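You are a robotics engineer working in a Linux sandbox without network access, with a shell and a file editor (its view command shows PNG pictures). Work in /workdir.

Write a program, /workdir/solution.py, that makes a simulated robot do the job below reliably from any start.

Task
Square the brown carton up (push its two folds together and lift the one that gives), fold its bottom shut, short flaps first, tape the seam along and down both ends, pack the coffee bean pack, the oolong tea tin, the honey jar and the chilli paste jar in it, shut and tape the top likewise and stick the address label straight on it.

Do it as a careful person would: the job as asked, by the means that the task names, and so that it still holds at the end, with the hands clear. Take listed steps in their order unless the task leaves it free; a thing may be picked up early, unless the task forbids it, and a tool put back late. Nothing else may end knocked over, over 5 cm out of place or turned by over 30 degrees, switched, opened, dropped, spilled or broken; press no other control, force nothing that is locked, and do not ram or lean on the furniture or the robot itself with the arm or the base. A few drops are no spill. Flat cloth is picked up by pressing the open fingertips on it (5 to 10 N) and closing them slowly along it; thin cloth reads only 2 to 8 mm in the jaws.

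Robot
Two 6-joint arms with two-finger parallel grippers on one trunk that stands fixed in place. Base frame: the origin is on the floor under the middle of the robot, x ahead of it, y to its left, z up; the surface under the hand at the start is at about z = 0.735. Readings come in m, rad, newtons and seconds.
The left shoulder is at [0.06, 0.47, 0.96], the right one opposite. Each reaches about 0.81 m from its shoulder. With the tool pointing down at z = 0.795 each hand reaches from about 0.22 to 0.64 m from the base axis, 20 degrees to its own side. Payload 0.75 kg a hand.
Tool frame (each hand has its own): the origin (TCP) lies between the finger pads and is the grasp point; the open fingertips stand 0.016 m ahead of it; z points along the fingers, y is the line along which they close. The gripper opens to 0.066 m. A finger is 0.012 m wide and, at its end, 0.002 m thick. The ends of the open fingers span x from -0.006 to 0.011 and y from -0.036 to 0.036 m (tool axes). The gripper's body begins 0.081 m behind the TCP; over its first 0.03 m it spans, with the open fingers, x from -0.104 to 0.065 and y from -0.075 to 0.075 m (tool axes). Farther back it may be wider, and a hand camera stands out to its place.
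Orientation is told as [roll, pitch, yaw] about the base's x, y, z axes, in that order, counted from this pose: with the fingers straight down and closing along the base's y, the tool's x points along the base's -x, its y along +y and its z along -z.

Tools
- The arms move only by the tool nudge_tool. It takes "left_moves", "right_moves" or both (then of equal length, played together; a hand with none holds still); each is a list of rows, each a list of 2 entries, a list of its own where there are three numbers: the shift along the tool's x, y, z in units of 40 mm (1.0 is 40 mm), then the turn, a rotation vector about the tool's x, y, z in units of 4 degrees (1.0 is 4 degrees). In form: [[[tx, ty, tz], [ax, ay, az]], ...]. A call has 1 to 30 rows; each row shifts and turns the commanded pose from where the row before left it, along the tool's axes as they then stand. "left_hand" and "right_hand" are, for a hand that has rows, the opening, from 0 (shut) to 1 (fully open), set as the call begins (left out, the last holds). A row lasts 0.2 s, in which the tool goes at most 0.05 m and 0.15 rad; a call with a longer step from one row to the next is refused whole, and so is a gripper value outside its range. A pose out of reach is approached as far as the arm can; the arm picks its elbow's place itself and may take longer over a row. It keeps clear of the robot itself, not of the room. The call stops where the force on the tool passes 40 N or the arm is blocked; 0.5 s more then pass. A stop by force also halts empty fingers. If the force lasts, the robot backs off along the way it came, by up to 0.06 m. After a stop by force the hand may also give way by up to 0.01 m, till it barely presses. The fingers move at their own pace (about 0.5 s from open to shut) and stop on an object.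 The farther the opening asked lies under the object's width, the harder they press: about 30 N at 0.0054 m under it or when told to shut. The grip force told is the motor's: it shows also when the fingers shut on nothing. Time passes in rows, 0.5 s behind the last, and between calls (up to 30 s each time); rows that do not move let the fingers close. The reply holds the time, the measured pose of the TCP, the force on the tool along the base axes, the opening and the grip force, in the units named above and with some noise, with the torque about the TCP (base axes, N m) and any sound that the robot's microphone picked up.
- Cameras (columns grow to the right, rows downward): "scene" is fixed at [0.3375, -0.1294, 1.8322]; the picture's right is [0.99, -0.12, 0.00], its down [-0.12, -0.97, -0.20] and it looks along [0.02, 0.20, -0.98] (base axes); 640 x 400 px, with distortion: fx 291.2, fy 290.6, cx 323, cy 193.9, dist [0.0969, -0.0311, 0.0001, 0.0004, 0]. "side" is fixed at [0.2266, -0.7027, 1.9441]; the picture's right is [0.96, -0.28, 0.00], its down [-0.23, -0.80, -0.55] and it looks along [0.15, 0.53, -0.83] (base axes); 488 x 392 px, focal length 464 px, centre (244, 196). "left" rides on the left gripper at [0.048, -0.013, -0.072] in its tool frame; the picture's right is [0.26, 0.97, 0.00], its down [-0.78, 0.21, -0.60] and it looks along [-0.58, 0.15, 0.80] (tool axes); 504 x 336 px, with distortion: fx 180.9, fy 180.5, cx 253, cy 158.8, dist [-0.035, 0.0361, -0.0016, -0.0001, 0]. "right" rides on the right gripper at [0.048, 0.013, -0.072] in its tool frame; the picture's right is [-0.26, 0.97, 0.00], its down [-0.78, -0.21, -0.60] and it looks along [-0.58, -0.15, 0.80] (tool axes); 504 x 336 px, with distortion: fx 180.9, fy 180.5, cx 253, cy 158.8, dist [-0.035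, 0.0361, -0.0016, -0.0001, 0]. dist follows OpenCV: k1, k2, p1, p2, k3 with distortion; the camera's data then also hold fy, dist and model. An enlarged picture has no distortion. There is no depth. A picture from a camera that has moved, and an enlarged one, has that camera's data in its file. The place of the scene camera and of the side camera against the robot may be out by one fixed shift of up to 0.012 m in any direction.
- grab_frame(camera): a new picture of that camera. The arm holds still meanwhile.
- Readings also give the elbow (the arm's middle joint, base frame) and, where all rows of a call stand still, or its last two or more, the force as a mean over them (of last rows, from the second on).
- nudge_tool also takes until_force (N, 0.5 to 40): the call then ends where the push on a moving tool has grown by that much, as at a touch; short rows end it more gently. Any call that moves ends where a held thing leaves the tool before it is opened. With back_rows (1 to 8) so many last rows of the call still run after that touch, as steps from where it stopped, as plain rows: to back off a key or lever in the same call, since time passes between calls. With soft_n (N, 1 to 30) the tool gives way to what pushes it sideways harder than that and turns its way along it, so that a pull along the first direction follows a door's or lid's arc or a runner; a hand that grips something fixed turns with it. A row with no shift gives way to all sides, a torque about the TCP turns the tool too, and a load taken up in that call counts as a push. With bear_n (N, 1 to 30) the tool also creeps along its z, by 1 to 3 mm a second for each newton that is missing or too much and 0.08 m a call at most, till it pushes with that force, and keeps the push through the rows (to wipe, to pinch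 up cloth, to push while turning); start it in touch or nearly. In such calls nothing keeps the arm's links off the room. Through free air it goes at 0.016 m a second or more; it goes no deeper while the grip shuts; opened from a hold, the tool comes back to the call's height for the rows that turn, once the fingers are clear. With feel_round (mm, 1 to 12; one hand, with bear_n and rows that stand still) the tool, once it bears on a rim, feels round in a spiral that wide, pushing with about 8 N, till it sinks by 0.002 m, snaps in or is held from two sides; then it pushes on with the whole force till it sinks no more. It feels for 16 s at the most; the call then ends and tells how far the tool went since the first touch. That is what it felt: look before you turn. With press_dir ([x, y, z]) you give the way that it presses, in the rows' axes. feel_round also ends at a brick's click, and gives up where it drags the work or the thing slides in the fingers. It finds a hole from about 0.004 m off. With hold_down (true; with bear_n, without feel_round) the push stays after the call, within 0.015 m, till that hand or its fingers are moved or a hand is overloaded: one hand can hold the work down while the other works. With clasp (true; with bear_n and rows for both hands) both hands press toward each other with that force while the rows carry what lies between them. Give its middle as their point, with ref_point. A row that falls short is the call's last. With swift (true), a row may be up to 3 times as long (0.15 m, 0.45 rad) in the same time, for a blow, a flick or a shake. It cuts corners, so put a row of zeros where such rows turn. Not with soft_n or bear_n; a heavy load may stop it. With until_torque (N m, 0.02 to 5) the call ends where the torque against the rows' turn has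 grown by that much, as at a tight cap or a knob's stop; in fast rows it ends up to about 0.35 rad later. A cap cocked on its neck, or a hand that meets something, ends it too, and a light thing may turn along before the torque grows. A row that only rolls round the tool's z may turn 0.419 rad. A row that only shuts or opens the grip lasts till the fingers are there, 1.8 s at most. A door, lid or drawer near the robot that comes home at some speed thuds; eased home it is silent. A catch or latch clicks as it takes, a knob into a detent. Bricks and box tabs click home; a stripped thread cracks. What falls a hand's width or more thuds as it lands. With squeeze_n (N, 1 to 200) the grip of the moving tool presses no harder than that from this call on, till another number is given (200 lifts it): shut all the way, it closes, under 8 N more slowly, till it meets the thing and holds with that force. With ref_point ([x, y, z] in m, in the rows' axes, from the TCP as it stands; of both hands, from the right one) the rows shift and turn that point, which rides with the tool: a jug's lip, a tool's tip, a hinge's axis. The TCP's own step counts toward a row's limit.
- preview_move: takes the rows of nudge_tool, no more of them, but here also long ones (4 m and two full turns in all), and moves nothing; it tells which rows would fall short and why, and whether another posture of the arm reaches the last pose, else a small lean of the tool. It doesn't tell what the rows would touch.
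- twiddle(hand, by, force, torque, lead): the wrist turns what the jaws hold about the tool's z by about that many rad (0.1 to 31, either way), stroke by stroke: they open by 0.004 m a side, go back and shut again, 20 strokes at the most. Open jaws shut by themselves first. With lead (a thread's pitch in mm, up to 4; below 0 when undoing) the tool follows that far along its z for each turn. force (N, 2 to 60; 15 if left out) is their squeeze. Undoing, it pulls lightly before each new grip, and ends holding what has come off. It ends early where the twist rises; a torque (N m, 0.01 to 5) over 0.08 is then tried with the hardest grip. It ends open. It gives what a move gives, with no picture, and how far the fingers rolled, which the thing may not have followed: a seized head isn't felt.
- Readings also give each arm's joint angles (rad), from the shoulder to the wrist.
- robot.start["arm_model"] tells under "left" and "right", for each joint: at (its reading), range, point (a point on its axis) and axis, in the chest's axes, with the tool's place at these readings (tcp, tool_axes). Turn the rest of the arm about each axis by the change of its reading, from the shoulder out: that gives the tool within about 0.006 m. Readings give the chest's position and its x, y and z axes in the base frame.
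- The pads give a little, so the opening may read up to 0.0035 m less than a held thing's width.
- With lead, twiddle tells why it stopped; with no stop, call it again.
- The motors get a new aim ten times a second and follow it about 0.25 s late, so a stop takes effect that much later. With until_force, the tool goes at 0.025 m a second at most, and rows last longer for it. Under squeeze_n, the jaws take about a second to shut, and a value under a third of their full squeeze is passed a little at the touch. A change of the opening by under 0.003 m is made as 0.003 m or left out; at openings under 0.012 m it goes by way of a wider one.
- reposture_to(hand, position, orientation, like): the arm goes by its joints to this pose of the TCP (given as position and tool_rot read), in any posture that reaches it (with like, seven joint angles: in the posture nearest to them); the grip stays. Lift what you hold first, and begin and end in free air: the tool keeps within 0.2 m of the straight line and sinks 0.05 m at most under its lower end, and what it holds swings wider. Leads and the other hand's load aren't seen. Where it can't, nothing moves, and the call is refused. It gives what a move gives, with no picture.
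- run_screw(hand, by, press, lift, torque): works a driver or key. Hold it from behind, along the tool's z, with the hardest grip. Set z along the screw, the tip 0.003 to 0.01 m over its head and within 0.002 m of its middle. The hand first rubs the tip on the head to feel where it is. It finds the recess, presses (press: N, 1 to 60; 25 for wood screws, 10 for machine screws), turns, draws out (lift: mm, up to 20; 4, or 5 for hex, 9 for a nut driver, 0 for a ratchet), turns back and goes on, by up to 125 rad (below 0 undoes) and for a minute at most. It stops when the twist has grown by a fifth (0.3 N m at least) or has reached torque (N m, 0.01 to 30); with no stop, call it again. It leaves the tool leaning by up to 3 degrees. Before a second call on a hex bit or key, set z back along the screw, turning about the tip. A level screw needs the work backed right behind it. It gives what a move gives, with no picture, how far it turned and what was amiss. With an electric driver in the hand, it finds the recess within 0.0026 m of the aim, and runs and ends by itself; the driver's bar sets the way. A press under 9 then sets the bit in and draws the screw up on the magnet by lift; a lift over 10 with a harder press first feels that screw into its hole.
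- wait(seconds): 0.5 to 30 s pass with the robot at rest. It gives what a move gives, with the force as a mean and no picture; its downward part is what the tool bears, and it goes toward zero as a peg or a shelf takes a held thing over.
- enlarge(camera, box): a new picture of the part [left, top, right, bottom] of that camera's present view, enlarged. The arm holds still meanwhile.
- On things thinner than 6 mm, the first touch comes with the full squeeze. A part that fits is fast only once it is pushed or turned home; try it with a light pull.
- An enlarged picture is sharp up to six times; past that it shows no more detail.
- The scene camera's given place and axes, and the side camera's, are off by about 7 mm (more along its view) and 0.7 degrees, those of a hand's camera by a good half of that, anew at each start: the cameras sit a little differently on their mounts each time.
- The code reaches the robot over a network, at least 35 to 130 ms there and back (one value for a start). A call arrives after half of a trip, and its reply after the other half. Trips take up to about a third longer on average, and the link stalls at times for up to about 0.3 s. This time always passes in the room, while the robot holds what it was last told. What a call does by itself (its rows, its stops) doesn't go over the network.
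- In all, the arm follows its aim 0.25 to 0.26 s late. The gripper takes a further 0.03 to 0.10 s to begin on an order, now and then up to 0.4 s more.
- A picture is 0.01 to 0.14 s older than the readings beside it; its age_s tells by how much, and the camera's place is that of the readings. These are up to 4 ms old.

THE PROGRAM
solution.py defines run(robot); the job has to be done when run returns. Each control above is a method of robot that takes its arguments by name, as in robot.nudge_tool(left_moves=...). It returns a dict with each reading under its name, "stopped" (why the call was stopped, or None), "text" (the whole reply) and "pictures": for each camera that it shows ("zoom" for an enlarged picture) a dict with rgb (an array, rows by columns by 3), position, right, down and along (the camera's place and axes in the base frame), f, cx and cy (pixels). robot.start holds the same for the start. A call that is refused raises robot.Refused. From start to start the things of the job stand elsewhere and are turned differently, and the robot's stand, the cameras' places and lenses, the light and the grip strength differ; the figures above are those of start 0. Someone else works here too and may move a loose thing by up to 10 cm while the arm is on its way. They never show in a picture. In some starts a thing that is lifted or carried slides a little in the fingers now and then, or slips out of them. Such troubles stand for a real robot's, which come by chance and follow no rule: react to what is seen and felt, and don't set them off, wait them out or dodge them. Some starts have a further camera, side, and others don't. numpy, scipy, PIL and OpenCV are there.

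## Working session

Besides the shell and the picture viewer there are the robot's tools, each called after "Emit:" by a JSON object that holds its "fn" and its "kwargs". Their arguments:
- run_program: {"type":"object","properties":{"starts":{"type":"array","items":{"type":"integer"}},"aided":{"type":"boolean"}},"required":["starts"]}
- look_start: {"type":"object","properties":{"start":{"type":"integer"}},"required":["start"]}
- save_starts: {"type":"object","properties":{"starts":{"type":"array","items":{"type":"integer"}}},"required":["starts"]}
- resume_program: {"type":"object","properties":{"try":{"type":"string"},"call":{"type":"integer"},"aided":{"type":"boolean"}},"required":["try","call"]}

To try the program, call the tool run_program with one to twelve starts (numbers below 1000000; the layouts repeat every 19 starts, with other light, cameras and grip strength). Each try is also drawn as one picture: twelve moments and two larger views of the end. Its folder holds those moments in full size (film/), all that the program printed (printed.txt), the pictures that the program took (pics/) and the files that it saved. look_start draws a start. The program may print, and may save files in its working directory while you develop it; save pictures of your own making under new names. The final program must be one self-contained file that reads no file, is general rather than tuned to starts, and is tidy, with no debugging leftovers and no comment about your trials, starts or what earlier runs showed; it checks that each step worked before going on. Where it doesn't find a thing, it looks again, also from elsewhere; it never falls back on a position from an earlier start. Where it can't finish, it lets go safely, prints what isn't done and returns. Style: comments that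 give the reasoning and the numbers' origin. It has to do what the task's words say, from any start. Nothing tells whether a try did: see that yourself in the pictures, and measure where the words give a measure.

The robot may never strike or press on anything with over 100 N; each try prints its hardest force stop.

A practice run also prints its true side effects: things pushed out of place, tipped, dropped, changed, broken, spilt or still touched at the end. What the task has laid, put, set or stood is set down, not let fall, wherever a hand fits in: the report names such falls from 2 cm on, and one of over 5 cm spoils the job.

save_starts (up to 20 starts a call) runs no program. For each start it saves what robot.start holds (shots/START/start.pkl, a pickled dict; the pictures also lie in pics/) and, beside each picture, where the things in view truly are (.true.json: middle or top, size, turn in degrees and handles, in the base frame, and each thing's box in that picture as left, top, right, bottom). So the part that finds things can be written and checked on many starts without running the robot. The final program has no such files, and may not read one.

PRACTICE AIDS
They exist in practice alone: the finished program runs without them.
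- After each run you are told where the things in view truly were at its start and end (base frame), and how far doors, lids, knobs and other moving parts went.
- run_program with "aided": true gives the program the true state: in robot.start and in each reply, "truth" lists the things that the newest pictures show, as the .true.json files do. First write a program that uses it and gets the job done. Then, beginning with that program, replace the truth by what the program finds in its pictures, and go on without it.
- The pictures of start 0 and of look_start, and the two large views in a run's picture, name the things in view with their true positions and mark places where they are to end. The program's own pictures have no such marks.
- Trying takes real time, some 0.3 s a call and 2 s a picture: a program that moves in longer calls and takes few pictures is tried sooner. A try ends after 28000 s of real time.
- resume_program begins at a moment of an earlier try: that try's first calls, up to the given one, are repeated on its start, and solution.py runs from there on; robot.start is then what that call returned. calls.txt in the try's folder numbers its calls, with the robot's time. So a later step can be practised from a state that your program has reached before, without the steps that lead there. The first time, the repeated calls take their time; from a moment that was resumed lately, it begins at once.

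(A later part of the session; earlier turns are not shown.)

```bash
cd /workdir && sed -n 520,1017p src/d_steps.py
```

```text
        self.play(routes, 1, 7, step=0.008)
        self.play(routes, 7, step=0.012)
        self.eyes.expect(upper=(rest, rest, *self.eyes.carton.upper[2:]))

    # -------------------------------------------------------------- taping

    def hold(self):
        def routes_of(top, option):
            on = tip_at(top, aimed(-90, *option), vec(0, 0.072, CARD))
            return {"left": [shifted(on, Z * 0.075), shifted(on, -Z * 0.018)]}

        _, _, routes = self.begin("carton", [(dip, roll) for dip in (55, 48) for roll in (1, -1)], routes_of, "hold the flaps", MAX_OPENING)
        self.play(routes, 1, step=0.008)
        self.eyes.expect(upper=(90,) * 4)
        self.busy = ("left",)

    @staticmethod
    def gun_on_its_nose(gun, at, angle, tilt=0.0):
        """The pose of the tool, upright but for a tilt, where it holds the gun at the point `at`, lifted about its nose."""
        nose = vec(ROLLER[0] + ROLLER_RADIUS, 0, -GUN_HALF)
        return compose(gun, (nose + rot_y(angle) @ (vec(*at[:2], GUN_GRASP[0][2]) - nose), rot_y(-tilt) @ GUN_GRASP[1]))

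    def take_gun(self):
        rig = self.rig

        def routes_of(gun, _):
            arc = [self.gun_on_its_nose(gun, GUN_GRASP[0], angle * DEG) for angle in (0, 12, 24)]
            return {"right": [shifted(arc[0], Z * 0.07), *arc, shifted(arc[-1], Z * 0.075)]}

        gun, _, routes = self.begin("gun", [0], routes_of, "take the tape gun", 0.04)
        if self.gun_home is None or self.gun_put_back and apart(gun, self.gun_home)[0] > 0.025:
            self.gun_home = gun
        self.play(routes, 1, 2, step=0.012)
        rig.settle("right")
        self.gun_put_back = False
        rig.take(["right"], 0.022, 10)
        self.play(routes, 2, 4, step=0.01)
        rig.grip({"right": 0}, squeeze_n=200)
        self.play(routes, 4, step=0.012)
        self.feel_gun()
        rig.room.remove("gun")

    def feel_gun(self):
        self.rig.check_hold()
        self.grasp = self.eyes.gun_in_hand()
        self.rig.arms["right"].load = balls_at(invert(self.grasp), GUN_BALLS)

    def return_gun(self):
        rig = self.rig

        def way_down(tilt):
            droop = np.arctan2(self.grasp[1][0, 2], -self.grasp[1][2, 2])
            tilt = min(tilt * DEG, droop)
            arc = [self.gun_on_its_nose(self.gun_home, self.grasp[0], (droop - tilt) * t, tilt) for t in (1, 0.75, 0.5, 0.25, 0)]
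            return {"right": [shifted(arc[0], Z * 0.045), *arc[:-1], shifted(arc[-1], Z * 0.006), shifted(arc[-1], -Z * 0.002)]}

        tilt, _ = rig.enter((24, 12, 0), way_down, "put the tape gun back", ("table",))
        rig.settle("right", rounds=3)
        self.feel_gun()
        self.play(way_down(tilt), 1, -1, step=0.01)
        self.play(way_down(tilt), -1, step=0.004)
        rig.release(0.04)
        rig.arms["right"].load, self.grasp, self.gun_put_back = NO_BALLS, None, True
        self.eyes.enter("gun", self.gun_home)
        rig.move({"right": shifted(rig.goal("right"), Z * 0.1)})

    def strip(self):
        rig, top = self.rig, self.look("carton")
        wall, pressed = -(LONG + CARD / 2 + ROLLER_RADIUS), ROLLER_RADIUS - 0.018

        def gun(s, z, lean):
            u = -Z * np.cos(lean * DEG) - Y * np.sin(lean * DEG)
            return compose(top, compose(posed(np.c_[u, np.cross(u, X), -X], ROLLER, vec(0, s, z + CARD)), self.grasp))

        def up_the_wall(lean, more=0.0):
            stops = (-0.035, 0.005), (-0.01, -0.035), (0.014 + more, -0.035), (0.014 + more, 0.003), (-0.007, 0)
            return [gun(wall + push, z, lean) for push, z in stops]

        def along_the_top(lean, more=0.0):
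            stops = (-0.104, 0.035, 0), (-0.104, 0.022, 0), (-0.104, pressed - more, 0), (0.018, pressed - more, -5), (0, 0.04, -5), (-0.1, 0.1, -5)
            return [gun(s, z, lean + turn) for s, z, turn in stops]

        def choose(leans, route_of, roll):
            found = [(*rig.merit("right", route_of(lean), ("carton", "table", "left"), roll=roll), lean) for lean in leans]
            merit, track, lean = max(found, key=lambda one: min(one[0], 0.6))
            P('   CHOICE tape', round(merit, 2), f'({lean})')  # DEV
            if merit < -0.4:
                raise Trouble("there is no room or reach to run the tape gun")
            return lean, track[0]

        def stroke(route_of, lean, speed, rips):
            """Presses the roller on and rolls it; harder, if the tape was not heard to run off that often."""
            for more in (0, 0.004):
                route = route_of(lean, more)
                rig.move({"right": route[1]}, step=0.012)
                rig.settle("right", rounds=3)
                rig.heard = ""
                rig.move({"right": route[2]}, step=0.005)
                rig.move({"right": route[3]}, step=speed)
                P('   RIPS', rig.heard.count("rip"), np.round(rig.miss("right") * 1000))  # DEV
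                if DRY: rig.heard = "rip" * 4  # DEV
                self.eyes.note("rolled")  # DEV
                rig.move({"right": route[4:]}, step=0.011)
                self.feel_gun()
                if rig.heard.count("rip") >= rips:
                    return
            raise Trouble("the tape does not run off the gun")

        for _ in range(2):
            lean, start = choose((-56, -50, -62, -68), up_the_wall, 0)
            rig.travel("right", start)
            before = self.grasp
            self.feel_gun()
            if apart(before, self.grasp)[1] < 4 * DEG:
                break
        stroke(up_the_wall, lean, 0.005, 1)
        lean, start = choose((-5, 5, -15), along_the_top, rig.joints("right")[3])
        rig.swing("right", start, place(invert(self.grasp), ROLLER))
        self.feel_gun()
        stroke(along_the_top, lean, 0.006, 2)
        self.eyes.expect(upper=(90,) * 4, taped=True)
        rig.move({"left": shifted(rig.goal("left"), Z * 0.09 + Y * 0.03)}, step=0.015)
        self.busy = ()

    # ------------------------------------------------------ moving the carton

    def push(self, plan, opening=0):
        """Two fingertips on the walls slide and turn the carton. plan(top) gives the touches, each (wall's normal,
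        place along it), the angle and the shift."""
        def routes_of(_, option):
            dip, rolls = option
            top, half = self.eyes.carton.lid()
            touches, angle, shift = plan(top)
            touches = sorted(touches, key=lambda t: -(rot_z(angle / 2) @ top[1] @ (t[0] * half + t[1]))[1])

            def tips(t, gap, up):
                axes = rot_z(angle * t) @ top[1]
                swivel = heading(axes[:, 0]) / DEG if opening else 0
                return {hand: posed(aimed(swivel - 90 * side, dip, roll), POINT, top[0] + shift * t + Z * up + axes @ (
                            along + out * (half + gap + 0.005 + 0.007 * abs((axes @ out)[0]))))
                        for (hand, side), roll, (out, along) in zip(SIDE.items(), rolls, touches)}

            stops = [(0, 0.012, 0.04), (0, 0.012, -0.018)] + [(t, 0, -0.018) for t in np.linspace(0, 1, 9)]
            return by_hand([tips(*stop) for stop in stops + [(1, 0.012, -0.018), (1, 0.015, 0.04)]])

        top, _, routes = self.begin("carton", [(dip, rolls) for dip in (55, 45, 36, 28) for rolls in ROLLS], routes_of, "move the carton", opening)
        self.play(routes, 1, 3, step=0.015)
        self.play(routes, 3, step=0.012)
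        lid = self.eyes.carton.lid()[0]
        _, angle, shift = plan(lid)
        self.eyes.expect(top=(lid[0] + shift + rot_z(angle) @ (top[0] - lid[0]), rot_z(angle) @ top[1]))

    def turn(self, out, yaw, to):
        """Turns the carton to the heading `yaw`, by pushing on two walls like a spanner."""
        def plan(top):
            angle = wrap(yaw - heading(top[1][:, 0]))
            along = np.cross(Z, out) * np.sign(angle) * (0.06 if out[0] else 0.045)
            return [(out, along), (-out, -along)], angle, (to[0] - top[0]) * (X + Y)

        self.push(plan)

    def turn_round(self):
        """Turns the carton by half a turn, in two strokes. Its frame is then turned back, as it looks the same."""
        to = self.work_place(True)
        if abs(heading(self.look("carton")[1][:, 0])) < 70 * DEG:
            self.turn(X, 100 * DEG, to)
        elif abs(heading(self.eyes.carton.top[1][:, 0])) < 150 * DEG:
            self.turn(Y, np.pi, to)
        if abs(heading(self.look("carton")[1][:, 0])) > 150 * DEG:
            at, axes = self.eyes.carton.top
            self.eyes.carton = self.eyes.carton._replace(top=(at, axes @ rot_z(np.pi)))
            self.turns += 1

    def shove(self, taping=False):
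        to = self.work_place(taping)

        def off(top):
            return (to[0] - top[0]) * (X + Y), -heading(top[1][:, 0])

        for _ in range(4):
            shift, askew = off(self.look("carton"))
            out = -np.sign(shift[0]) * X
            if abs(askew) > 25 * DEG:
                self.turn(Y, 0, to)
            elif abs(shift[1]) > 0.015 or abs(askew) > 6 * DEG:
                self.push(lambda top: ([(Y, 0 * X), (-Y, 0 * X)], off(top)[1], off(top)[0] * Y), MAX_OPENING)
            elif abs(shift[0]) > 0.015:
                self.push(lambda top: ([(out, Y * 0.08), (out, -Y * 0.08)], off(top)[1], off(top)[0] * X))
            else:
                return

    def lay_down(self):
        """Takes the carton, which stands on its top flaps, by its end walls and lays it down, those flaps to the robot."""
        rig, at = self.rig, vec(0.47, self.work_place()[0][1], 0)
        pivot = vec(-0.058, 0, -0.026)
        edge = vec(WIDE + CARD / 2, 0, -2 * HALF_HIGH - FLAP)

        def routes_of(top, roll):
            start, end = place(top, edge) * vec(1, 1, 0), vec(at[0] - HALF_HIGH - FLAP, at[1], 0)

            def hands(angle, gap, up):
                t = min(angle / 55, 1)
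                axes = rot_z(heading(top[1][:, 0]) * (1 - t))
                middle = start + (end - start) * t + Z * (TABLE + up) + axes @ rot_y(angle * DEG) @ (pivot - edge)
                return {hand: tip_at((middle, axes), axes_zx(-Y * side - Z * np.tan(6 * DEG), rot_y((angle + roll) * DEG) @ X),
                                     Y * side * (LONG + CARD / 2 + 0.001 + gap)) for hand, side in SIDE.items()}

            stops = [(0, 0.025, 0.03), (0, 0.008, 0), (0, -0.009, 0)] + [(a, -0.009, 0.006) for a in (5, 15, 25, 35, 45, 55)]
            stops += [(a, -0.009, 0.002) for a in (65, 75, 85)] + [(90, -0.009, -0.002), (90, 0.012, 0), (90, 0.02, 0.08)]
            return by_hand([hands(*stop) for stop in stops])

        _, _, routes = self.begin("carton", (0, 30, 45, -30), routes_of, "lay the carton down", 0)
        self.play(routes, 1, 2, step=0.015)
        rig.settle(*HANDS, rounds=2)
        self.play(routes, 2, 3, step=0.005)
        self.play(routes, 3, 9, step=0.008, turn=0.06)
        self.eyes.note("55")  # DEV
        self.play(routes, 9, 13, step=0.008, turn=0.06)
        self.play(routes, 13)
        self.eyes.expect(**lying_at((vec(at[0], at[1] + LONG, TABLE), np.eye(3)), 0), upper=(0,) * 4, lower=(90,) * 4, taped=False)

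    @staticmethod
    def pinches(top, lean, across, rolls, back=0.0, angle=0, twist=0):
        """Both hands at the short flaps; the fingers lean toward -x of the carton and the flaps are turned by angle."""
        z = -Z * np.cos(lean * DEG) - X * np.sin(lean * DEG)
        return {hand: compose(compose(top, (Y * side * LONG, rot_z(twist * DEG))), shifted(
                    with_flap(Y * side, angle, (vec(across, side * LONG, 0.046) - z * back, axes_zy(z, roll * Y))), -Y * side * LONG))
                for (hand, side), roll in zip(SIDE.items(), rolls)}

    def stand_up(self, height):
        """Pinches the short flaps of the lying carton and stands it up, those flaps on top at `height`."""
        rig = self.rig

        def upright(top, x):
            return vec(x, top[0][1], height), rot_z(heading(top[1][:, 1]) - np.pi / 2)

        def routes_of(top, option):
            lean, x, spread = option
            end = upright(top, x)

            def carried(t):
                at, axes = between(top, end, t)
                low = (WIDE + CARD / 2) * np.cos(t * np.pi / 2) + (height - TABLE) * np.sin(t * np.pi / 2)
                return vec(*at[:2], TABLE + low + 0.018), axes

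            stops = [(top, 0.06, 0), (top, 0, 0)] + [(carried(t), 0, spread * t) for t in np.linspace(0, 1, 9)]
            return by_hand([self.pinches(box, lean, 0.022, ROLLS[0], *stop) for box, *stop in stops + [(shifted(end, -Z * 0.001), 0, spread)]]
                           + [self.pinches(end, 0, 0, ROLLS[0], back, spread * 0.7) for back in (0.02, 0.055)])

        places = [x for x in (0.38, 0.36, 0.34, 0.32, 0.3, 0.4) if x > self.eyes.corner[0] + 0.03]
        options = [(lean, x, spread) for spread in (0, -12, -24) for x in places for lean in (27, 20, 35, 14)]
        top, option, routes = self.begin("carton", options, routes_of, "stand the carton up", 0.035)
        self.play(routes, 1, 2, step=0.012)
        rig.settle(*HANDS)
        rig.take(HANDS, CARD)
        self.eyes.others = [self.eyes.carton._replace(top=upright(top, option[1]))]
        self.eyes.note("pinched")  # DEV
        self.play(routes, 2, 11, step=0.015, turn=0.07)
        self.eyes.note("air")  # DEV
        self.play(routes, 11, 12, step=0.004)
        rig.release(0.025)
        self.play(routes, 12, step=0.015)
        self.eyes.expect(top=upright(top, option[1]), upper=(0, 0, option[2] * 0.46, option[2] * 0.46))

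    def carry(self, splay=0):
        """Carries the open carton by its short flaps to the work place, and bends them outward if asked."""
        rig, to = self.rig, self.work_place()
        twist = 0 if splay else 3.2 if self.twist is None else np.clip(self.twist + self.seen().skew, -5, 10)

        def routes_of(top, option):
            lean, rolls = option
            stops = [(top, 0.055), (top, 0), (shifted(top, Z * 0.012), 0), (shifted(to, Z * 0.012), 0, 0, twist), (to, 0, 0, twist)]
            stops += [(to, 0, splay * t, twist) for t in (0.25, 0.5, 0.75, 1, 0.75, 0.55)] + [(to, 0.06, splay * 0.55)]
            return by_hand([self.pinches(box, lean, 0, rolls, *stop) for box, *stop in stops])

        _, _, routes = self.begin("carton", [(lean, rolls) for lean in (-20, -30, -10, -40) for rolls in ROLLS[:2]], routes_of, "carry the carton", 0.03)
        self.play(routes, 1, 2, step=0.012)
        rig.settle(*HANDS, rounds=2)
        rig.take(HANDS, CARD)
        self.play(routes, 2, 4, step=0.012)
        self.play(routes, 4, 11, step=0.006, turn=0.07)
        rig.release(0.025)
        self.play(routes, 11, step=0.015)
        self.eyes.expect(top=to, skew=0, upper=(0, 0, splay * 0.46, splay * 0.46))
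        self.twist = twist

    # ------------------------------------------------------ goods and label

    def pack(self, name):
        self.park("right")
        rig, top = self.rig, self.look("carton")
        width, length, height, slot = GOODS[name]
        floor = TABLE + 0.008 - top[0][2]
        grasp = vec(0, 0, height - 0.017)
        slide = 0.0 if slot > 0.05 else 0.011

        def routes_of(item, option):
            tilt, roll, yaw = option

            def tool(frame, at, least=-90):
                axes = axes_zx(rot_x(-max(tilt, least) * DEG) @ -Z, roll * Y)
                return compose(frame, posed(axes, vec(0, 0, TIP - 0.004), at + grasp))

            here = item[0], item[1] @ rot_z(yaw * DEG)
            over = min(slot + 0.08, 0.05)
            way = [tool(here, Z * up) for up in (0.05, 0, 0.095)]
            way += [tool((0.6 * here[0] * (X + Y) + 0.4 * top[0] * (X + Y) + Z * top[0][2], between(here, top, 0.5)[1]), Z * 0.085)]
            way += [tool(top, vec(0, over + 0.07, 0.085), 15), tool(top, vec(0, over, 0.08), 20), tool(top, vec(0, slot + slide, -0.01), 0)]
            way += [tool(top, vec(0, t, floor + up)) for t, up in (
                (slot + slide, 0.045), (slot + slide, 0.004), (slot, 0.003), (slot, -0.001), (slot, 0.03))]
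            return {"left": way + [tool(top, vec(0, over, 0.03), 15)]}

        yaws = range(0, 360, 30) if width == length else (0, 180)
        options = [(tilt, roll, yaw) for tilt in (10, 20, 0, 30, -12) for roll in (1, -1) for yaw in yaws]
        item, _, routes = self.begin(name, options, routes_of, "pack the " + name, width + 0.012, ("right",))
        self.play(routes, 1, 2, step=0.012)
        rig.settle("left", rounds=2)
        rig.take(["left"], width, 15)
        self.play(routes, 2, 3, step=0.015)
        self.play(routes, 3, 7, step=0.018)
        rig.settle("left", rounds=3)
        rig.check_hold()
        self.play(routes, 7, 10, step=0.008)
        rig.settle("left", rounds=1)
        self.play(routes, 10, 11, step=0.002)
        self.eyes.note("down")  # DEV
        rig.release(width + 0.008)
        self.eyes.enter(name, compose(top, (vec(0, slot, floor), np.eye(3))))
        self.packed.append(name)
        self.play(routes, 11, step=0.012)
        self.look("carton")
        # Its outline scores 0.21 to 0.33 in its place there; the empty place, up to 0.14.
        if not self.eyes.in_place(name, self.eyes.edges, 0.16, 0.012):
            print(f"the {name} does not show clearly in its place in the carton")
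            self.eyes.enter(name, item)
            if self.eyes.find(name, self.eyes.view_of(name, True), True):
                self.packed.remove(name)
            else:
                rig.room.remove(name)
        P('   PACKED', getattr(self.eyes, 'seen', ''))  # DEV

    def stick_label(self):
        rig, arm = self.rig, self.rig.arms["right"]

        def pinch(frame, at, dip, roll, head):
            return tip_at(frame, axes_zy(rot_z(head * DEG) @ rot_y(dip * DEG) @ X, roll * Z), at)

        def end(option):
            return 0.013 * np.cos(option[2] * DEG) - LABEL[0]

        def taking(label, option):
            ahead = rot_z(option[2] * DEG) @ X
            stops = (0.03, 0.0075), (0, 0.0005), (0, 0.006), (0, 0.1)
            return {"right": [pinch(label, vec(end(option), 0, z) - ahead * back, *option) for back, z in stops]}

        def laying(top, option):
            stops = (-0.016, 0.13), (-0.026, 0.085), (0, 0.019)
            return {"right": [pinch(compose(top, LABEL_PLACE), vec(end(option) + x, 0, z), *option) for x, z in stops]}

        options = [(dip, roll, head) for head in (0, -20, 20, -35, 35) for dip in (42, 35) for roll in (1, -1)]
        options = [option for option in options if rig.merit("right", laying(self.seen().top, option)["right"], ("carton", *HANDS))[0] > 0.45]
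        _, option, routes = self.begin("label", options, taking, "take the label", 0.032)
        self.play(routes, 1, 2, step=0.008)
        rig.settle("right", rounds=3)
        self.play(routes, 2, 3, step=0.002, opening={"right": 0})
        rig.take(["right"], 0)
        self.play(routes, 3, step=0.006)
        self.eyes.note("label up")  # DEV
        if not DRY: self.eyes.record('held', 'label', self.eyes.close_up('right'))  # DEV
        rig.room.things["feeder"] = rig.room.things.pop("label")
        tool = rig.goal("right")
        arm.load = balls_at(invert(tool), np.array([[*place(tool, POINT) + vec(0.6, 0, -0.8) * r, 0.035] for r in (0.03, 0.06, 0.085)]))

        top, _, routes = self.begin("carton", [option], laying, "lay the label on", None, ("table",))
        if self.eyes.find("label", self.eyes.view_of("label", False), False):
            rig.room.remove("feeder")
            rig.release(0.032)
            raise Slip("the label has stayed on its backing")
        self.play(routes, 1, step=0.006)
        arm.load, rig.trail = NO_BALLS, rig.trail[-1:]      # from here on it sticks, and cannot be taken back
        rig.settle("right", rounds=2)
        self.eyes.note("label laid")  # DEV

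        def dabs(roll):
            stops = [(0.045, 0.03)] + [(y, z) for y in (0.045, 0.022, 0) for z in (0.008, -0.008, 0.008)]
            return {"left": [self.on_label(top, 1, roll, 0, *stop) for stop in stops]}

        _, routes = rig.enter((1, -1), dabs, "press the label", ("carton", "right", *GOODS), 0)
        rig.settle("left", rounds=2)
        self.play(routes, 1, -1, step=0.006)
        rig.release(0.012)
        rig.move({"right": drawn_back(rig.goal("right"), 0.02)}, step=0.004)
        rig.move({"right": drawn_back(rig.goal("right"), 0.05)}, step=0.01)
        rig.move({"left": shifted(rig.goal("left"), Z * 0.04)}, step=0.01)
        self.eyes.note("label free")  # DEV

    @staticmethod
    def on_label(top, side, roll, x, y, z):
        return tip_at(top, aimed(-90 * side, 60, roll), LABEL_PLACE[0] + vec(x, y * side, z))

    def label_turn(self):
        return self.eyes.label_turn(compose(self.seen().top, LABEL_PLACE))

    def smooth_label(self):
        def routes_of(top, rolls):
            stops = [(x, y, z) for x in (0, -0.027, 0.027) for y, z in ((0.007, 0.008), (0.007, -0.008), (0.052, -0.008), (0.052, 0.008))]
            return {hand: [self.on_label(top, side, roll, *stop) for stop in [(0, 0.012, 0.03), *stops, (0.027, 0.06, 0.06)]]
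                    for (hand, side), roll in zip(SIDE.items(), rolls)}

        _, _, routes = self.begin("carton", ROLLS, routes_of, "smooth the label", 0)
        self.play(routes, 1, step=0.008)
        self.smoothed = True

    # ----------------------------------------------------------- the whole job

    def let_go(self):
        """After a mishap: puts back what is still held, and takes the hands out of the way."""
        rig = self.rig
        self.busy = ()
        holds = any(rig.width(hand) >= min(rig.held, 0.001) for hand in (rig.trail[0] if rig.trail else ()))
        if holds and self.grasp:
            rig.withdraw("left")
            self.return_gun()
        elif rig.trail:
            if holds:
                rig.retrace()
            rig.release(min(max(map(rig.width, rig.trail[0])) + 0.018, MAX_OPENING))
        rig.arms["right"].load, self.grasp = NO_BALLS, None
        if "gun" not in rig.room.things:
            self.eyes.enter("gun", self.gun_home)
        self.park(*HANDS)
        self.look("carton", wide=True)

    def attempt(self, what, action, done, tries=3):
        """Does a step till its check holds."""
        for _ in range(tries):
            try:
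                if done():
                    return
                action()
            except Trouble as trouble:
                print(f"trying to {what}: {trouble}")
                P('   !! MISHAP', what, trouble); self.eyes.note("mishap")  # DEV
                self.let_go()
        if not done():
            raise Trouble(f"could not {what}")

    def tape(self):
        self.shove(True)
        self.hold()
        self.take_gun()
        self.strip()
        self.strips += 1
        self.return_gun()
        self.eyes.note("taped")  # DEV
        self.look("carton")
        if self.eyes.taped_to()[:3].sum() < 2:
            self.strips -= 1

    def bring_up(self, height):
        if self.eyes.carton.skew > 20:
            self.square()
        self.line_up()
        self.stand_up(height)

    def in_place(self):
        top = self.seen().top
        return norm(top[0] - self.work_place()[0]) < 0.025 and abs(heading(top[1][:, 0])) < 7 * DEG

    def steps(self):
        """The job's steps: what each is called, what does it, what tells that it is done, and at times how often to try."""
        seen = self.seen

        def shutting(end, strips, start):
            return [(f"fold the {end}'s short flaps", partial(self.fold_short, start), lambda: min(seen().upper[2:]) > 28),
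                    (f"fold the {end}'s long flaps", self.fold_long, lambda: min(seen().upper[:2]) > 28),
                    (f"tape the {end}'s seam and one end", self.tape, lambda: self.strips > strips),
                    (f"turn the carton round for the {end}'s other end", self.turn_round, lambda: 2 * self.turns > strips, 5),
                    (f"tape the rest of the {end}'s seam and that end", self.tape, lambda: self.strips > strips + 1)]

        return [("square the carton up", self.square, lambda: seen().skew < 8, 6),
                ("stand it bottom up", partial(self.bring_up, BOTTOM_UP), lambda: not seen().lies()),
                ("set it straight", self.carry, lambda: self.twist is not None and self.in_place() and abs(seen().skew) < 3),
                *shutting("bottom", 0, -25),
                ("lay it down", self.lay_down, lambda: seen().lies()),
                ("stand it on its bottom", partial(self.bring_up, UPRIGHT), lambda: not seen().lies()),
                ("spread its short flaps", partial(self.carry, -70), lambda: self.in_place() and max(seen().upper[2:]) < -20),
                ("spread its long flaps", partial(self.bend_long, 0, -70, -26), lambda: max(seen().upper[:2]) < -15),
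                *((f"pack the {name}", partial(self.pack, name), lambda name=name: name in self.packed) for name in GOODS),
                ("raise the top's long flaps", self.unsplay, lambda: min(seen().upper[:2]) > -12),
                *shutting("top", 2, -50),
                ("push the carton back for the label", self.shove, self.in_place),
                ("lay the label on", self.stick_label, lambda: "feeder" in self.rig.room.things and self.label_turn() is not None),
                ("smooth the label down", self.smooth_label, lambda: self.smoothed)]

    def unsplay(self):
        self.rig.room.remove(*GOODS)
        self.bend_long(-26, 9, -3)
```

```bash
cd /workdir && cat src/b_rig.py; cat src/e_run.py
```

```text
# -------------------------------------------------------------------- motion

# The soft joints come to rest short of their command: by their friction, against the way they last moved, and by
# their sag. Both are added to the command beforehand. The figures are command minus reading in free moves; at the
# shoulder they grow with the lever (m) on which the arm's weight hangs.
FRICTION = vec(0.15, 0.5, 0.4, 0.1, 0.2, 0.1) * DEG
SAG = vec(0, 0, 0.2, 0, 0, 0) * DEG
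FRICTION_PER_LEVER = vec(0, 1.4, 0, 0, 0, 0) * DEG
SAG_PER_LEVER = vec(0, 2.2, 0, 0, 0, 0) * DEG
STIFFNESS = vec(170, 140, 240, 52, 140, 13)     # N m/rad: the motors' torque over command minus reading
MAX_OPENING = 0.066
POINT = vec(0, 0, TIP)

# For planning, a hand is a set of balls [x, y, z, radius] in tool axes, after the task's figures and the hand cameras'
# pictures: one finger (counted from its pad), then the rail, the two camera housings, the motor and the wrist.
FINGER_BALLS = np.array([[0, 0.002, 0.012, 0.005], [0, 0.004, 0, 0.008], [0, 0.009, -0.02, 0.014],
                         [0, 0.014, -0.045, 0.02], [0, 0.016, -0.065, 0.022]])
HAND_BALLS = np.array([[0, y, -0.088, 0.026] for y in (-0.054, -0.018, 0.018, 0.054)] + [
    [0.05, 0, -0.08, 0.022], [-0.045, 0, -0.115, 0.025], [-0.082, 0, -0.125, 0.032],
    [0, 0, -0.125, 0.04], [0, 0, -0.165, 0.036], [0, 0, -0.2, 0.04]])
NO_BALLS = np.zeros((0, 4))


def hand_balls(opening):
    finger = FINGER_BALLS + vec(0, opening / 2, 0, 0)
    return np.r_[finger, finger * vec(1, -1, 1, 1), HAND_BALLS]


def balls_at(pose, balls):
    return np.c_[pose[0] + balls[:, :3] @ pose[1].T, balls[:, 3]]


def ball_gap(a, b):
    return float((np.linalg.norm(a[:, None, :3] - b[None, :, :3], axis=2) - a[:, None, 3] - b[None, :, 3]).min())


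class Room:
    """The things to keep clear of, by name. Each is a list of boxes: (pose, half sizes, radius of the upright edges)."""

    def __init__(self):
        self.things = {}
        self.put("table", BASE, (vec(0.6, 0, TABLE - 0.2), vec(0.8, 1.5, 0.2)))
        self.put("platform", BASE, (vec(-0.08, 0, 0.8), vec(0.258, 0.7, 0.088)))      # the plate that bears the arms
        self.put("mast", BASE, (vec(-0.2, 0, 1.2), vec(0.1, 0.2, 0.5)))

    def put(self, name, pose, *boxes):
        """Each box is (centre, half sizes) or (centre, half sizes, radius) in the frame of the pose."""
        self.things[name] = [((place(pose, centre), pose[1]), half, sum(radius)) for centre, half, *radius in boxes]

    def remove(self, *names):
        for name in names:
            self.things.pop(name, None)

    def gaps(self, balls, skip=()):
        """For balls of any array shape: the distance of each from the nearest thing."""
        out = np.inf
        for name, boxes in self.things.items():
            for (centre, axes), half, radius in boxes if name not in skip else ():
                d = np.abs((balls[..., :3] - centre) @ axes) - half + vec(radius, radius, 0)
                beside = np.linalg.norm(np.maximum(d[..., :2], 0), axis=-1) + np.minimum(d[..., :2].max(-1), 0) - radius
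                inside = np.minimum(np.maximum(beside, d[..., 2]), 0)
                out = np.minimum(out, np.hypot(np.maximum(beside, 0), np.maximum(d[..., 2], 0)) + inside)
        return out - balls[..., 3]

    def corners(self, *names):
        return [placed(pose, block(0, half)) for name in names for pose, half, _ in self.things.get(name, ())]


class Arm:
    """What is known of one arm. True joint angles are the readings plus `offset`."""

    def __init__(self, hand, reading):
        self.hand = hand
        self.offset = np.zeros(6)
        self.base = np.zeros(3)         # by how much the shoulder stands off its given place
        self.trim = np.zeros((6, 2))    # for each joint: the bias and the friction that it shows beyond the figures
        self.doubt = np.tile(np.diag([0.4 * DEG, 0.15 * DEG]) ** 2, (6, 1, 1))     # and their covariance
        self.load = NO_BALLS            # what the hand carries
        self.restart(reading)

    def restart(self, reading):
        """At the start and after a stop the robot's commanded pose is the measured one."""
        self.goal = reading             # the joint readings that are aimed at
        self.command = forward(self.hand, reading)      # copy of the robot's commanded pose, from which its rows count
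        self.way = np.zeros(6)          # -1..1 for each joint: the side of its friction that it leans on
        self.doubt[:, 0, 0] += (0.3 * DEG) ** 2

    def aim(self, q):
        """Makes q the goal and returns the pose to command for it."""
        self.way = np.clip(self.way + np.clip((q - self.goal) / (0.06 * DEG), -1, 1), -1, 1)
        self.doubt[:, 0, 0] += (0.07 * DEG) ** 2 * np.abs(q - self.goal).max() / DEG / 3
        self.goal = q
        elbow, wrist, (tcp, _) = links(self.hand, q)
        lever = (0.5 * elbow + 0.5 * wrist + 0.25 * tcp - 1.25 * SHOULDER[self.hand]) @ rot_z(SIGN[self.hand] * q[0])[:, 0]
        friction = FRICTION + FRICTION_PER_LEVER * lever + self.trim[:, 1]
        return forward(self.hand, q + friction * self.way - SAG - SAG_PER_LEVER * lever + self.trim[:, 0])

    def learn(self, reading, before):
        """A Kalman step on the trim, from the joints that were sliding in a free move or fell short of their goal."""
        for j, miss in enumerate(np.clip(self.goal - reading, -1.5 * DEG, 1.5 * DEG)):
            way = self.way[j]
            if abs(way) == 1 and (miss * way > 0 or (reading[j] - before[j]) * way > 0.2 * DEG):
                seen = self.doubt[j] @ vec(1, way)
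                gain = seen / (seen @ vec(1, way) + (0.12 * DEG) ** 2)
                self.trim[j] += gain * miss
                self.doubt[j] += np.diag([(0.08 * DEG) ** 2, 0]) - np.outer(gain, seen)

    def tool(self, q):
        """The true pose of the tool at the joint readings q."""
        return shifted(forward(self.hand, q + self.offset), self.base)

    def postures(self, pose):
        return [q - self.offset for q in postures(self.hand, shifted(pose, -self.base))]

    def solve(self, pose, near):
        """Joint readings for a true pose, in the posture nearest to `near`; None if there is none."""
        return min(self.postures(pose), key=lambda q: np.abs(q - near).sum(), default=None)

    def track(self, poses, start):
        """Joint readings along closely spaced poses; None where the arm cannot follow them without a jump."""
        out = []
        for pose in poses:
            q = self.solve(pose, start)
            if q is None or slack(q) < 0.04 or np.abs(q - start).max() > 0.7:
                return None
            out.append(q)
            start = q
        return out

    @staticmethod
    def sweep(start, end):
        """Closely spaced joint readings from start to end, each joint turning its own way.

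        Rows tell only the tool's pose, which does not fix the forearm's roll while the wrist is straight. So that roll
        waits there, the hand's roll standing in for it, and the straight wrist itself is stepped over in one row."""
        track = np.linspace(start, end, 400)
        share = np.cumsum(np.clip(np.abs(track[:, 4]) - 0.1, 0.001, 0.4))
        late = start[3] + (end[3] - start[3]) * (share - share[0]) / (share[-1] - share[0]) - track[:, 3]
        track += np.outer(late, vec(0, 0, 0, 1, 0, -1))
        kept = [start]
        for q in track[np.abs(track[:, 4]) > 0.045]:
            if np.abs(q - kept[-1]).max() > 0.085 or abs(q[4]) < 0.05 < abs(kept[-1][4]) or q[4] * kept[-1][4] < 0:
                kept.append(q)
        return np.array(kept[1:] + [end])

    def balls(self, q, opening):
        """Hand, load and forearm at the joint readings q."""
        elbow, wrist, tool = links(self.hand, q + self.offset)
        forearm = [[*(wrist + (elbow - wrist) * t), 0.04] for t in (0.2, 0.4, 0.6, 0.8, 1.0)]
        return np.r_[balls_at(tool, np.r_[hand_balls(opening), self.load]), forearm] + [*self.base, 0]


class Rig:
    """Moves both arms in true coordinates and keeps the newest readings."""

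    def __init__(self, robot):
        self.robot = robot
        self.room = Room()
        self.reading = robot.start
        self.arms = {hand: Arm(hand, self.joints(hand)) for hand in HANDS}
        self.before = {hand: self.joints(hand) for hand in HANDS}      # the joints before the last call
        self.trail = []                 # while something is held: the goals of the hands that hold it, since the grasp
        self.held = 0.0                 # and its width
        self.heard = ""                 # what the microphone has picked up

    def joints(self, hand):
        """The joint readings, made to agree with the TCP's position, which is read five times as finely."""
        q = np.delete(vec(*self.reading[hand + "_joint angles"]), 2)
        near = [p for p in postures(hand, (vec(*self.reading[hand + "_position"]), forward(hand, q)[1]))
                if np.abs(p - q).max() < 2 * DEG]
        return near[0] if near else q

    def pose(self, hand):
        """Where the tool truly is."""
        return self.arms[hand].tool(self.joints(hand))

    def goal(self, hand):
        """Where the tool was last sent."""
        return self.arms[hand].tool(self.arms[hand].goal)

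    def width(self, hand):
        return self.reading[hand + "_width"]

    def force(self, hand):
        return vec(*self.reading[hand + "_ft_force"])

    def send(self, commands, opening=None, **options):
        """Plays commanded poses as rows, 30 to a call. Returns False if the robot stopped or fell short."""
        commands = self.sample(commands, 0.048, 0.145, {hand: self.arms[hand].command for hand in commands})
        count = len(next(iter(commands.values())))
        for first in range(0, count, 30):
            call = dict(options)
            for hand, poses in commands.items():
                arm, rows = self.arms[hand], []
                for pose in poses[first:first + 30]:
                    shift, turn = compose(invert(arm.command), pose)
                    rows.append([(shift / 0.04).tolist(), (rotvec(turn) / (4 * DEG)).tolist()])
                    arm.command = pose
                call[hand + "_moves"] = rows
                if opening and hand in opening:
                    call[hand + "_hand"] = float(np.clip(opening[hand] / MAX_OPENING, 0, 1))
            self.before.update({hand: self.joints(hand) for hand in commands})
            self.reading = self.robot.nudge_tool(**call)
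            log_move(self, commands)  # DEV
            self.heard += " ".join(line for line in self.reading["text"].splitlines() if line.startswith("heard"))
            if self.reading["stopped"] or "out of reach" in self.reading["text"]:
                for hand in commands:
                    self.arms[hand].restart(self.joints(hand))
                if "left the tool" in str(self.reading["stopped"]):
                    raise Slip("a thing has slipped out of the fingers")
                return False
        return True

    def follow(self, tracks, opening=None, **options):
        """Plays tracks of joint readings."""
        if self.trail and set(self.trail[0]) <= set(tracks):
            self.trail += [dict(zip(self.trail[0], goals)) for goals in zip(*(tracks[hand] for hand in self.trail[0]))]
        return self.send({hand: [self.arms[hand].aim(q) for q in track] for hand, track in tracks.items()},
                         opening, **options)

    def sample(self, routes, step, turn, starts=None):
        """Cuts routes (lists of poses, equally long for both hands) into steps that the hands take together."""
        out = {hand: [starts[hand] if starts else self.goal(hand)] for hand in routes}
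        for i in range(len(next(iter(routes.values())))):
            legs = {hand: (out[hand][-1], route[i]) for hand, route in routes.items()}
            n = int(np.ceil(max(max(norm(b[0] - a[0]) / step, norm(rotvec(a[1].T @ b[1])) / turn, 0.5)
                                for a, b in legs.values())))
            for hand, (a, b) in legs.items():
                out[hand] += [between(a, b, (k + 1) / n) for k in range(n)]
        return {hand: poses[1:] for hand, poses in out.items()}

    def plan(self, hand, route, roll=None):
        """The track of joint readings along a route, or None. Of two wrist postures with slack, the nearer is taken.

        With `roll`, the track has to begin with the forearm's roll within a good quarter turn of that."""
        arm = self.arms[hand]
        poses = route[:1] + self.sample({hand: route[1:]}, 0.03, 0.15, {hand: route[0]})[hand]
        tracks = [arm.track(poses, q) for q in arm.postures(route[0]) if roll is None or abs(q[3] - roll) < 1.75]
        return max((t for t in tracks if t), default=None,
                   key=lambda t: min(0.3, *map(slack, t)) - 0.02 * np.abs(t[0] - arm.goal).sum())

    def move(self, routes, step=0.025, turn=0.11, opening=None, **options):
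        """Takes one or both tools in straight lines through the given poses; step and turn are per 0.2 s row."""
        routes = {hand: route if isinstance(route, list) else [route] for hand, route in routes.items()}
        tracks = {}
        for hand, poses in self.sample(routes, step, turn).items():
            tracks[hand] = self.arms[hand].track(poses, self.arms[hand].goal)
            if tracks[hand] is None:
                raise Trouble(f"the {hand} arm cannot reach along the way it needs")
        if not self.follow(tracks, opening, **options):
            raise Stop("a hand has met something")

    def swivel(self, shifts):
        """Makes small level shifts with the first joint alone: the tools slide sideways too, but keep their height."""
        tracks = {}
        for hand, shift in shifts.items():
            per_radian = SIGN[hand] * np.cross(Z, self.goal(hand)[0] - SHOULDER[hand]) @ unit(shift)
            tracks[hand] = [self.arms[hand].goal + np.eye(6)[0] * t * norm(shift) / per_radian for t in (0.25, 0.5, 0.75, 1)]
        return self.follow(tracks)

    def pressing(self, hand, pose, force):
        """The pose to aim at so that the fingertips, which are held at `pose`, push with that force."""
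        q = self.arms[hand].solve(pose, self.arms[hand].goal)
        if q is None:
            return pose
        tips = np.array([place(forward(hand, q + change), POINT) for change in np.eye(7, 6) * 1e-4])
        levers = (tips[:6] - tips[6]) / 1e-4
        return shifted(pose, levers @ force / STIFFNESS @ levers)

    def miss(self, hand, point=POINT):
        """From where that point of the tool was sent to where it is."""
        return place(self.pose(hand), point) - place(self.goal(hand), point)

    def settle(self, *hands, point=POINT, within=0.0015, rounds=4):
        """In free air: learns from what is left between goal and reading, and works it off at that point of the tool.

        A hand that still misses by 4 mm leans on something. What it has learnt is then dropped, and False returned."""
        trims = {hand: self.arms[hand].trim.copy() for hand in hands}
        for left in range(rounds, -1, -1):
            tracks = {}
            for hand in hands:
                arm, q = self.arms[hand], self.joints(hand)
                arm.learn(q, self.before[hand])
                self.before[hand] = q
                if left and (np.abs(self.miss(hand, point)) > within).any():
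                    miss = arm.goal - q
                    arm.way = np.where(np.abs(miss) > 0.07 * DEG, np.sign(miss), 0.5 * arm.way)
                    tracks[hand] = [arm.goal] * 2
            if not tracks or not self.follow(tracks):
                break
            hands = tuple(tracks)
        held = [hand for hand in trims if norm(self.miss(hand, point)) > 0.004]
        for hand in held:
            self.arms[hand].trim = trims[hand]
        return not held

    def grip(self, opening, rows=3, **options):
        """Sets the openings (m) while the arms stand still."""
        return self.send({hand: [self.arms[hand].command] * rows for hand in opening}, opening, **options)

    def take(self, hands, width, squeeze=200):
        """Shuts hands on a thing of that width. The pads give by 3.5 mm; shut on nothing, they read 0."""
        self.grip({hand: 0 for hand in hands}, 3 if squeeze == 200 else 6, squeeze_n=squeeze)
        self.trail, self.held = [{hand: self.arms[hand].goal for hand in hands}], width
        self.check_hold()

    def check_hold(self):
        least = max(self.held - 0.006, min(self.held, 0.001))
        if not all(least <= self.width(hand) < self.held + 0.005 for hand in self.trail[0]):
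            raise Slip("the fingers do not hold what they should")

    def release(self, opening):
        hands, self.trail = self.trail[0], []
        self.grip({hand: opening for hand in hands}, squeeze_n=200)

    def retrace(self):
        """Takes what is held back the way it came, to where it was picked up."""
        trail, hands = self.trail, self.trail[0]
        here = np.argmin([sum(np.abs(goals[hand] - self.arms[hand].goal).sum() for hand in hands) for goals in trail])
        self.follow({hand: [goals[hand] for goals in trail[here::-1]] for hand in hands})

    def swing(self, hand, q, point=None):
        """Goes evenly by the joints to the joint readings q: unlike a straight move, this can pass the straight wrist.

        With a `point` of the tool, the first three joints bend the way so that this point goes in a flat arc."""
        arm = self.arms[hand]
        for _ in range(3):
            track = list(arm.sweep(arm.goal, q))
            if point is not None:
                line = np.linspace(place(arm.tool(arm.goal), point), place(arm.tool(q), point), len(track) + 1)[1:]
                for p, target, t in zip(track, line, np.linspace(0, np.pi, len(track) + 1)[1:]):
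                    target = target + Z * 0.025 * np.sin(t)
                    p[:3] = least_squares(lambda x: place(arm.tool(np.r_[x, p[3:]]), point) - target, p[:3]).x
            if self.joints(hand)[4] * q[4] < 0:
                # Rows tell only the tool's pose, not which way the wrist is to bend. A short move by the joints does.
                before = [p for p in track if p[4] * q[4] < 0 and abs(p[4]) > 0.12]
                across, *track = [p for p in track if p[4] * q[4] > 0 and abs(p[4]) > 0.12] + [q, q]
                if before and not self.follow({hand: before}) and self.reading["stopped"]:
                    break
                self.reposture(hand, across)
            if self.follow({hand: track}) and np.abs(self.joints(hand) - q).max() < 0.3:
                return
            if self.reading["stopped"]:
                break
            arm.goal = self.joints(hand)
        raise Stop(f"the {hand} arm does not get into the posture it needs")

    def reposture(self, hand, q):
        arm = self.arms[hand]
        pose = arm.aim(q)
        try:
            self.reading = self.robot.reposture_to(
                hand=hand, position=pose[0].tolist(), like=np.insert(q, 2, 0.0).tolist(),
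                orientation=Rotation.from_matrix(pose[1] @ DOWN).as_euler("xyz").tolist())
        except self.robot.Refused:
            P("   !! REFUSED reposture", hand, q, self.joints(hand), sys.exc_info()[1])  # DEV
            return
        log_move(self, [hand], 'reposture' if np.abs(self.joints(hand) - q).max() > .15 else None)  # DEV
        arm.command = pose
        if self.reading["stopped"]:
            arm.restart(self.joints(hand))
            raise Stop(f"the {hand} arm has met something")

    # ------------------------------------------------------------ planning

    def gaps(self, hand, track, skip=(), opening=None):
        """For each posture of a track: how far the arm is from the room's things and, unless skipped, the other arm."""
        opening = self.width(hand) if opening is None else opening
        balls = np.array([self.arms[hand].balls(q, opening) for q in track])
        gaps = self.room.gaps(balls, skip).min(axis=1)
        other = other_hand(hand)
        if other not in skip:
            there = self.arms[other].balls(self.arms[other].goal, self.width(other))
            gaps = np.minimum(gaps, [ball_gap(b, there) for b in balls])
        return gaps

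    def arm_balls(self, hand, q=None):
        """Balls that cover a whole arm and its load in a picture."""
        arm = self.arms[hand]
        q = self.joints(hand) if q is None else q
        elbow, wrist, _ = links(hand, q + arm.offset)
        limbs = np.r_[np.linspace(wrist, elbow, 9), np.linspace(elbow, SHOULDER[hand], 9)]
        return np.r_[arm.balls(q, self.width(hand)), np.c_[limbs, [0.045] * 18]] + vec(0, 0, 0, 0.006)

    def withdraw(self, hand):
        """Draws a hand straight out from among the things, till it has 25 mm of room, by the way with the most room."""
        arm, pose = self.arms[hand], self.goal(hand)
        if self.gaps(hand, [arm.goal])[0] > 0.025:
            return
        back, out = -pose[1][:, 2], Y * SIDE[hand]
        best = -np.inf, None
        for way, rows in product((Z, back, Z + back, Z + out, Z + back + out, Z - X), (2, 4, 6, 8)):
            track = arm.track([shifted(pose, unit(way) * 0.016 * (row + 1)) for row in range(rows)], arm.goal)
            if track:
                lack = np.minimum(self.gaps(hand, track) - 0.03, 0)
                best = max(best, (lack.sum() + 8 * lack[-1] - 0.0005 * rows, track), key=lambda pair: pair[0])
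        if best[1]:
            self.follow({hand: best[1]})

    def merit(self, hand, route, skip=(), opening=None, roll=None):
        """(merit, track) of a route. 1 is 0.22 rad of slack and 12 mm of room or more; under 0 it does not work."""
        track = self.plan(hand, route, roll)
        if track is None:
            return -9.0, None
        return min(min(map(slack, track)) / 0.22, self.gaps(hand, track, skip, opening).min() / 0.012, 1.0), track

    def best(self, options, routes_of, skip=(), opening=None, enough=1.0):
        """(merit, choice) of the first option whose routes ({hand: poses}) are good enough, else of the best one.

        The choice is the option with its routes and tracks; None if even the best comes over 5 mm into a thing."""
        best = -0.4, None
        for option in options:
            routes, tracks, worst = routes_of(option), {}, 1.0
            for hand, route in routes.items():
                if worst > best[0]:
                    merit, tracks[hand] = self.merit(hand, route, tuple(skip) + tuple(routes), opening)
                    worst = min(worst, merit)
            if worst > best[0]:
                best = worst, (option, routes, tracks)
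            if worst >= enough:
                break
        return best

    def choose(self, options, routes_of, what, skip=(), opening=None):
        best = self.best(options, routes_of, skip, opening)
        log_choice(what, best)  # DEV
        if best[1] is None:
            raise Trouble(f"there is no room or reach to {what}")
        return best[1]

    def travel(self, hand, q, skip=()):
        """Takes a hand through free air to the joint readings q: straight if it can, else by the joints and round."""
        arm = self.arms[hand]
        start, end = self.goal(hand), arm.tool(q)
        ends = self.gaps(hand, [arm.goal, q], skip)

        def margin(track):
            # 30 mm of room are wanted, less near an end that has less itself.
            at = np.array([arm.tool(p)[0] for p in track])
            wanted = np.minimum(0.03, np.minimum(ends[0] + 0.3 * np.linalg.norm(at - start[0], axis=1),
                                                 ends[1] + 0.3 * np.linalg.norm(at - end[0], axis=1)))
            return (self.gaps(hand, track, skip) - wanted).min()

        line = arm.track(self.sample({hand: [end]}, 0.035, 0.12)[hand], arm.goal)
        if line and np.abs(line[-1] - q).max() < 0.01 and min(map(slack, line)) > min(0.2, slack(q), slack(arm.goal)) - 0.02 \
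                and margin(line) > -0.004:
            if self.follow({hand: line}):
                return
            if self.reading["stopped"]:
                raise Stop(f"the {hand} arm has met something")
        best = -0.02, None
        for stops in self.detours(hand, q):
            legs = zip([arm.goal] + stops, stops)
            value = margin([p for a, b in legs for p in arm.sweep(a, b)])
            if value > best[0]:
                best = value, stops
            if value > -0.004:
                break
        if best[1] is None:
            raise Trouble(f"the {hand} arm finds no free way")
        for stop in best[1]:
            self.swing(hand, stop)

    def detours(self, hand, q):
        """Lists of stops that end at q, the short ones first: none, then over the start, over the end and over both."""
        arm = self.arms[hand]

        def over(p):
            pose = arm.tool(p)
            home = unit((SHOULDER[hand] - pose[0]) * vec(1, 1, 0))
            found = [arm.solve(shifted(pose, Z * up + home * back), p)
                     for up, back in ((0.08, 0), (0.08, 0.08), (0.16, 0.05), (0.16, 0.15), (0.25, 0.05), (0.25, 0.15), (0.04, 0.2))]
            return [f for f in found if f is not None and slack(f) > 0.04]

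        first, last = over(arm.goal), over(q)
        ways = [[q]] + [[p, q] for p in first + last] + [[a, b, q] for a in first for b in last]
        return sorted(ways, key=lambda way: len(way) + np.abs(np.diff([arm.goal] + way, axis=0))[:, :3].sum())

    def enter(self, options, routes_of, what, skip=(), opening=None):
        """Chooses among routes and takes the hands to their first poses; returns the option and its routes."""
        option, routes, tracks = self.choose(options, routes_of, what, skip, opening)
        for hand in routes:
            self.withdraw(hand)
        if opening is not None and any(abs(self.width(hand) - opening) > 0.004 for hand in routes):
            self.grip({hand: opening for hand in routes}, rows=1)
        for hand, track in tracks.items():
            self.travel(hand, track[0])
        return option, routes


def run(robot):
    rig = Rig(robot)
    job = Job(rig, Eyes(rig))
    steps = job.steps()
    try:
        job.get_ready()
        while steps:
            job.attempt(*steps[0])
            steps.pop(0)
        job.park(*HANDS)
    except (Trouble, robot.Refused) as trouble:
        print(f"Stopped: {trouble}. Not done: {'; '.join(step[0] for step in steps) or 'park the hands'}.")
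```

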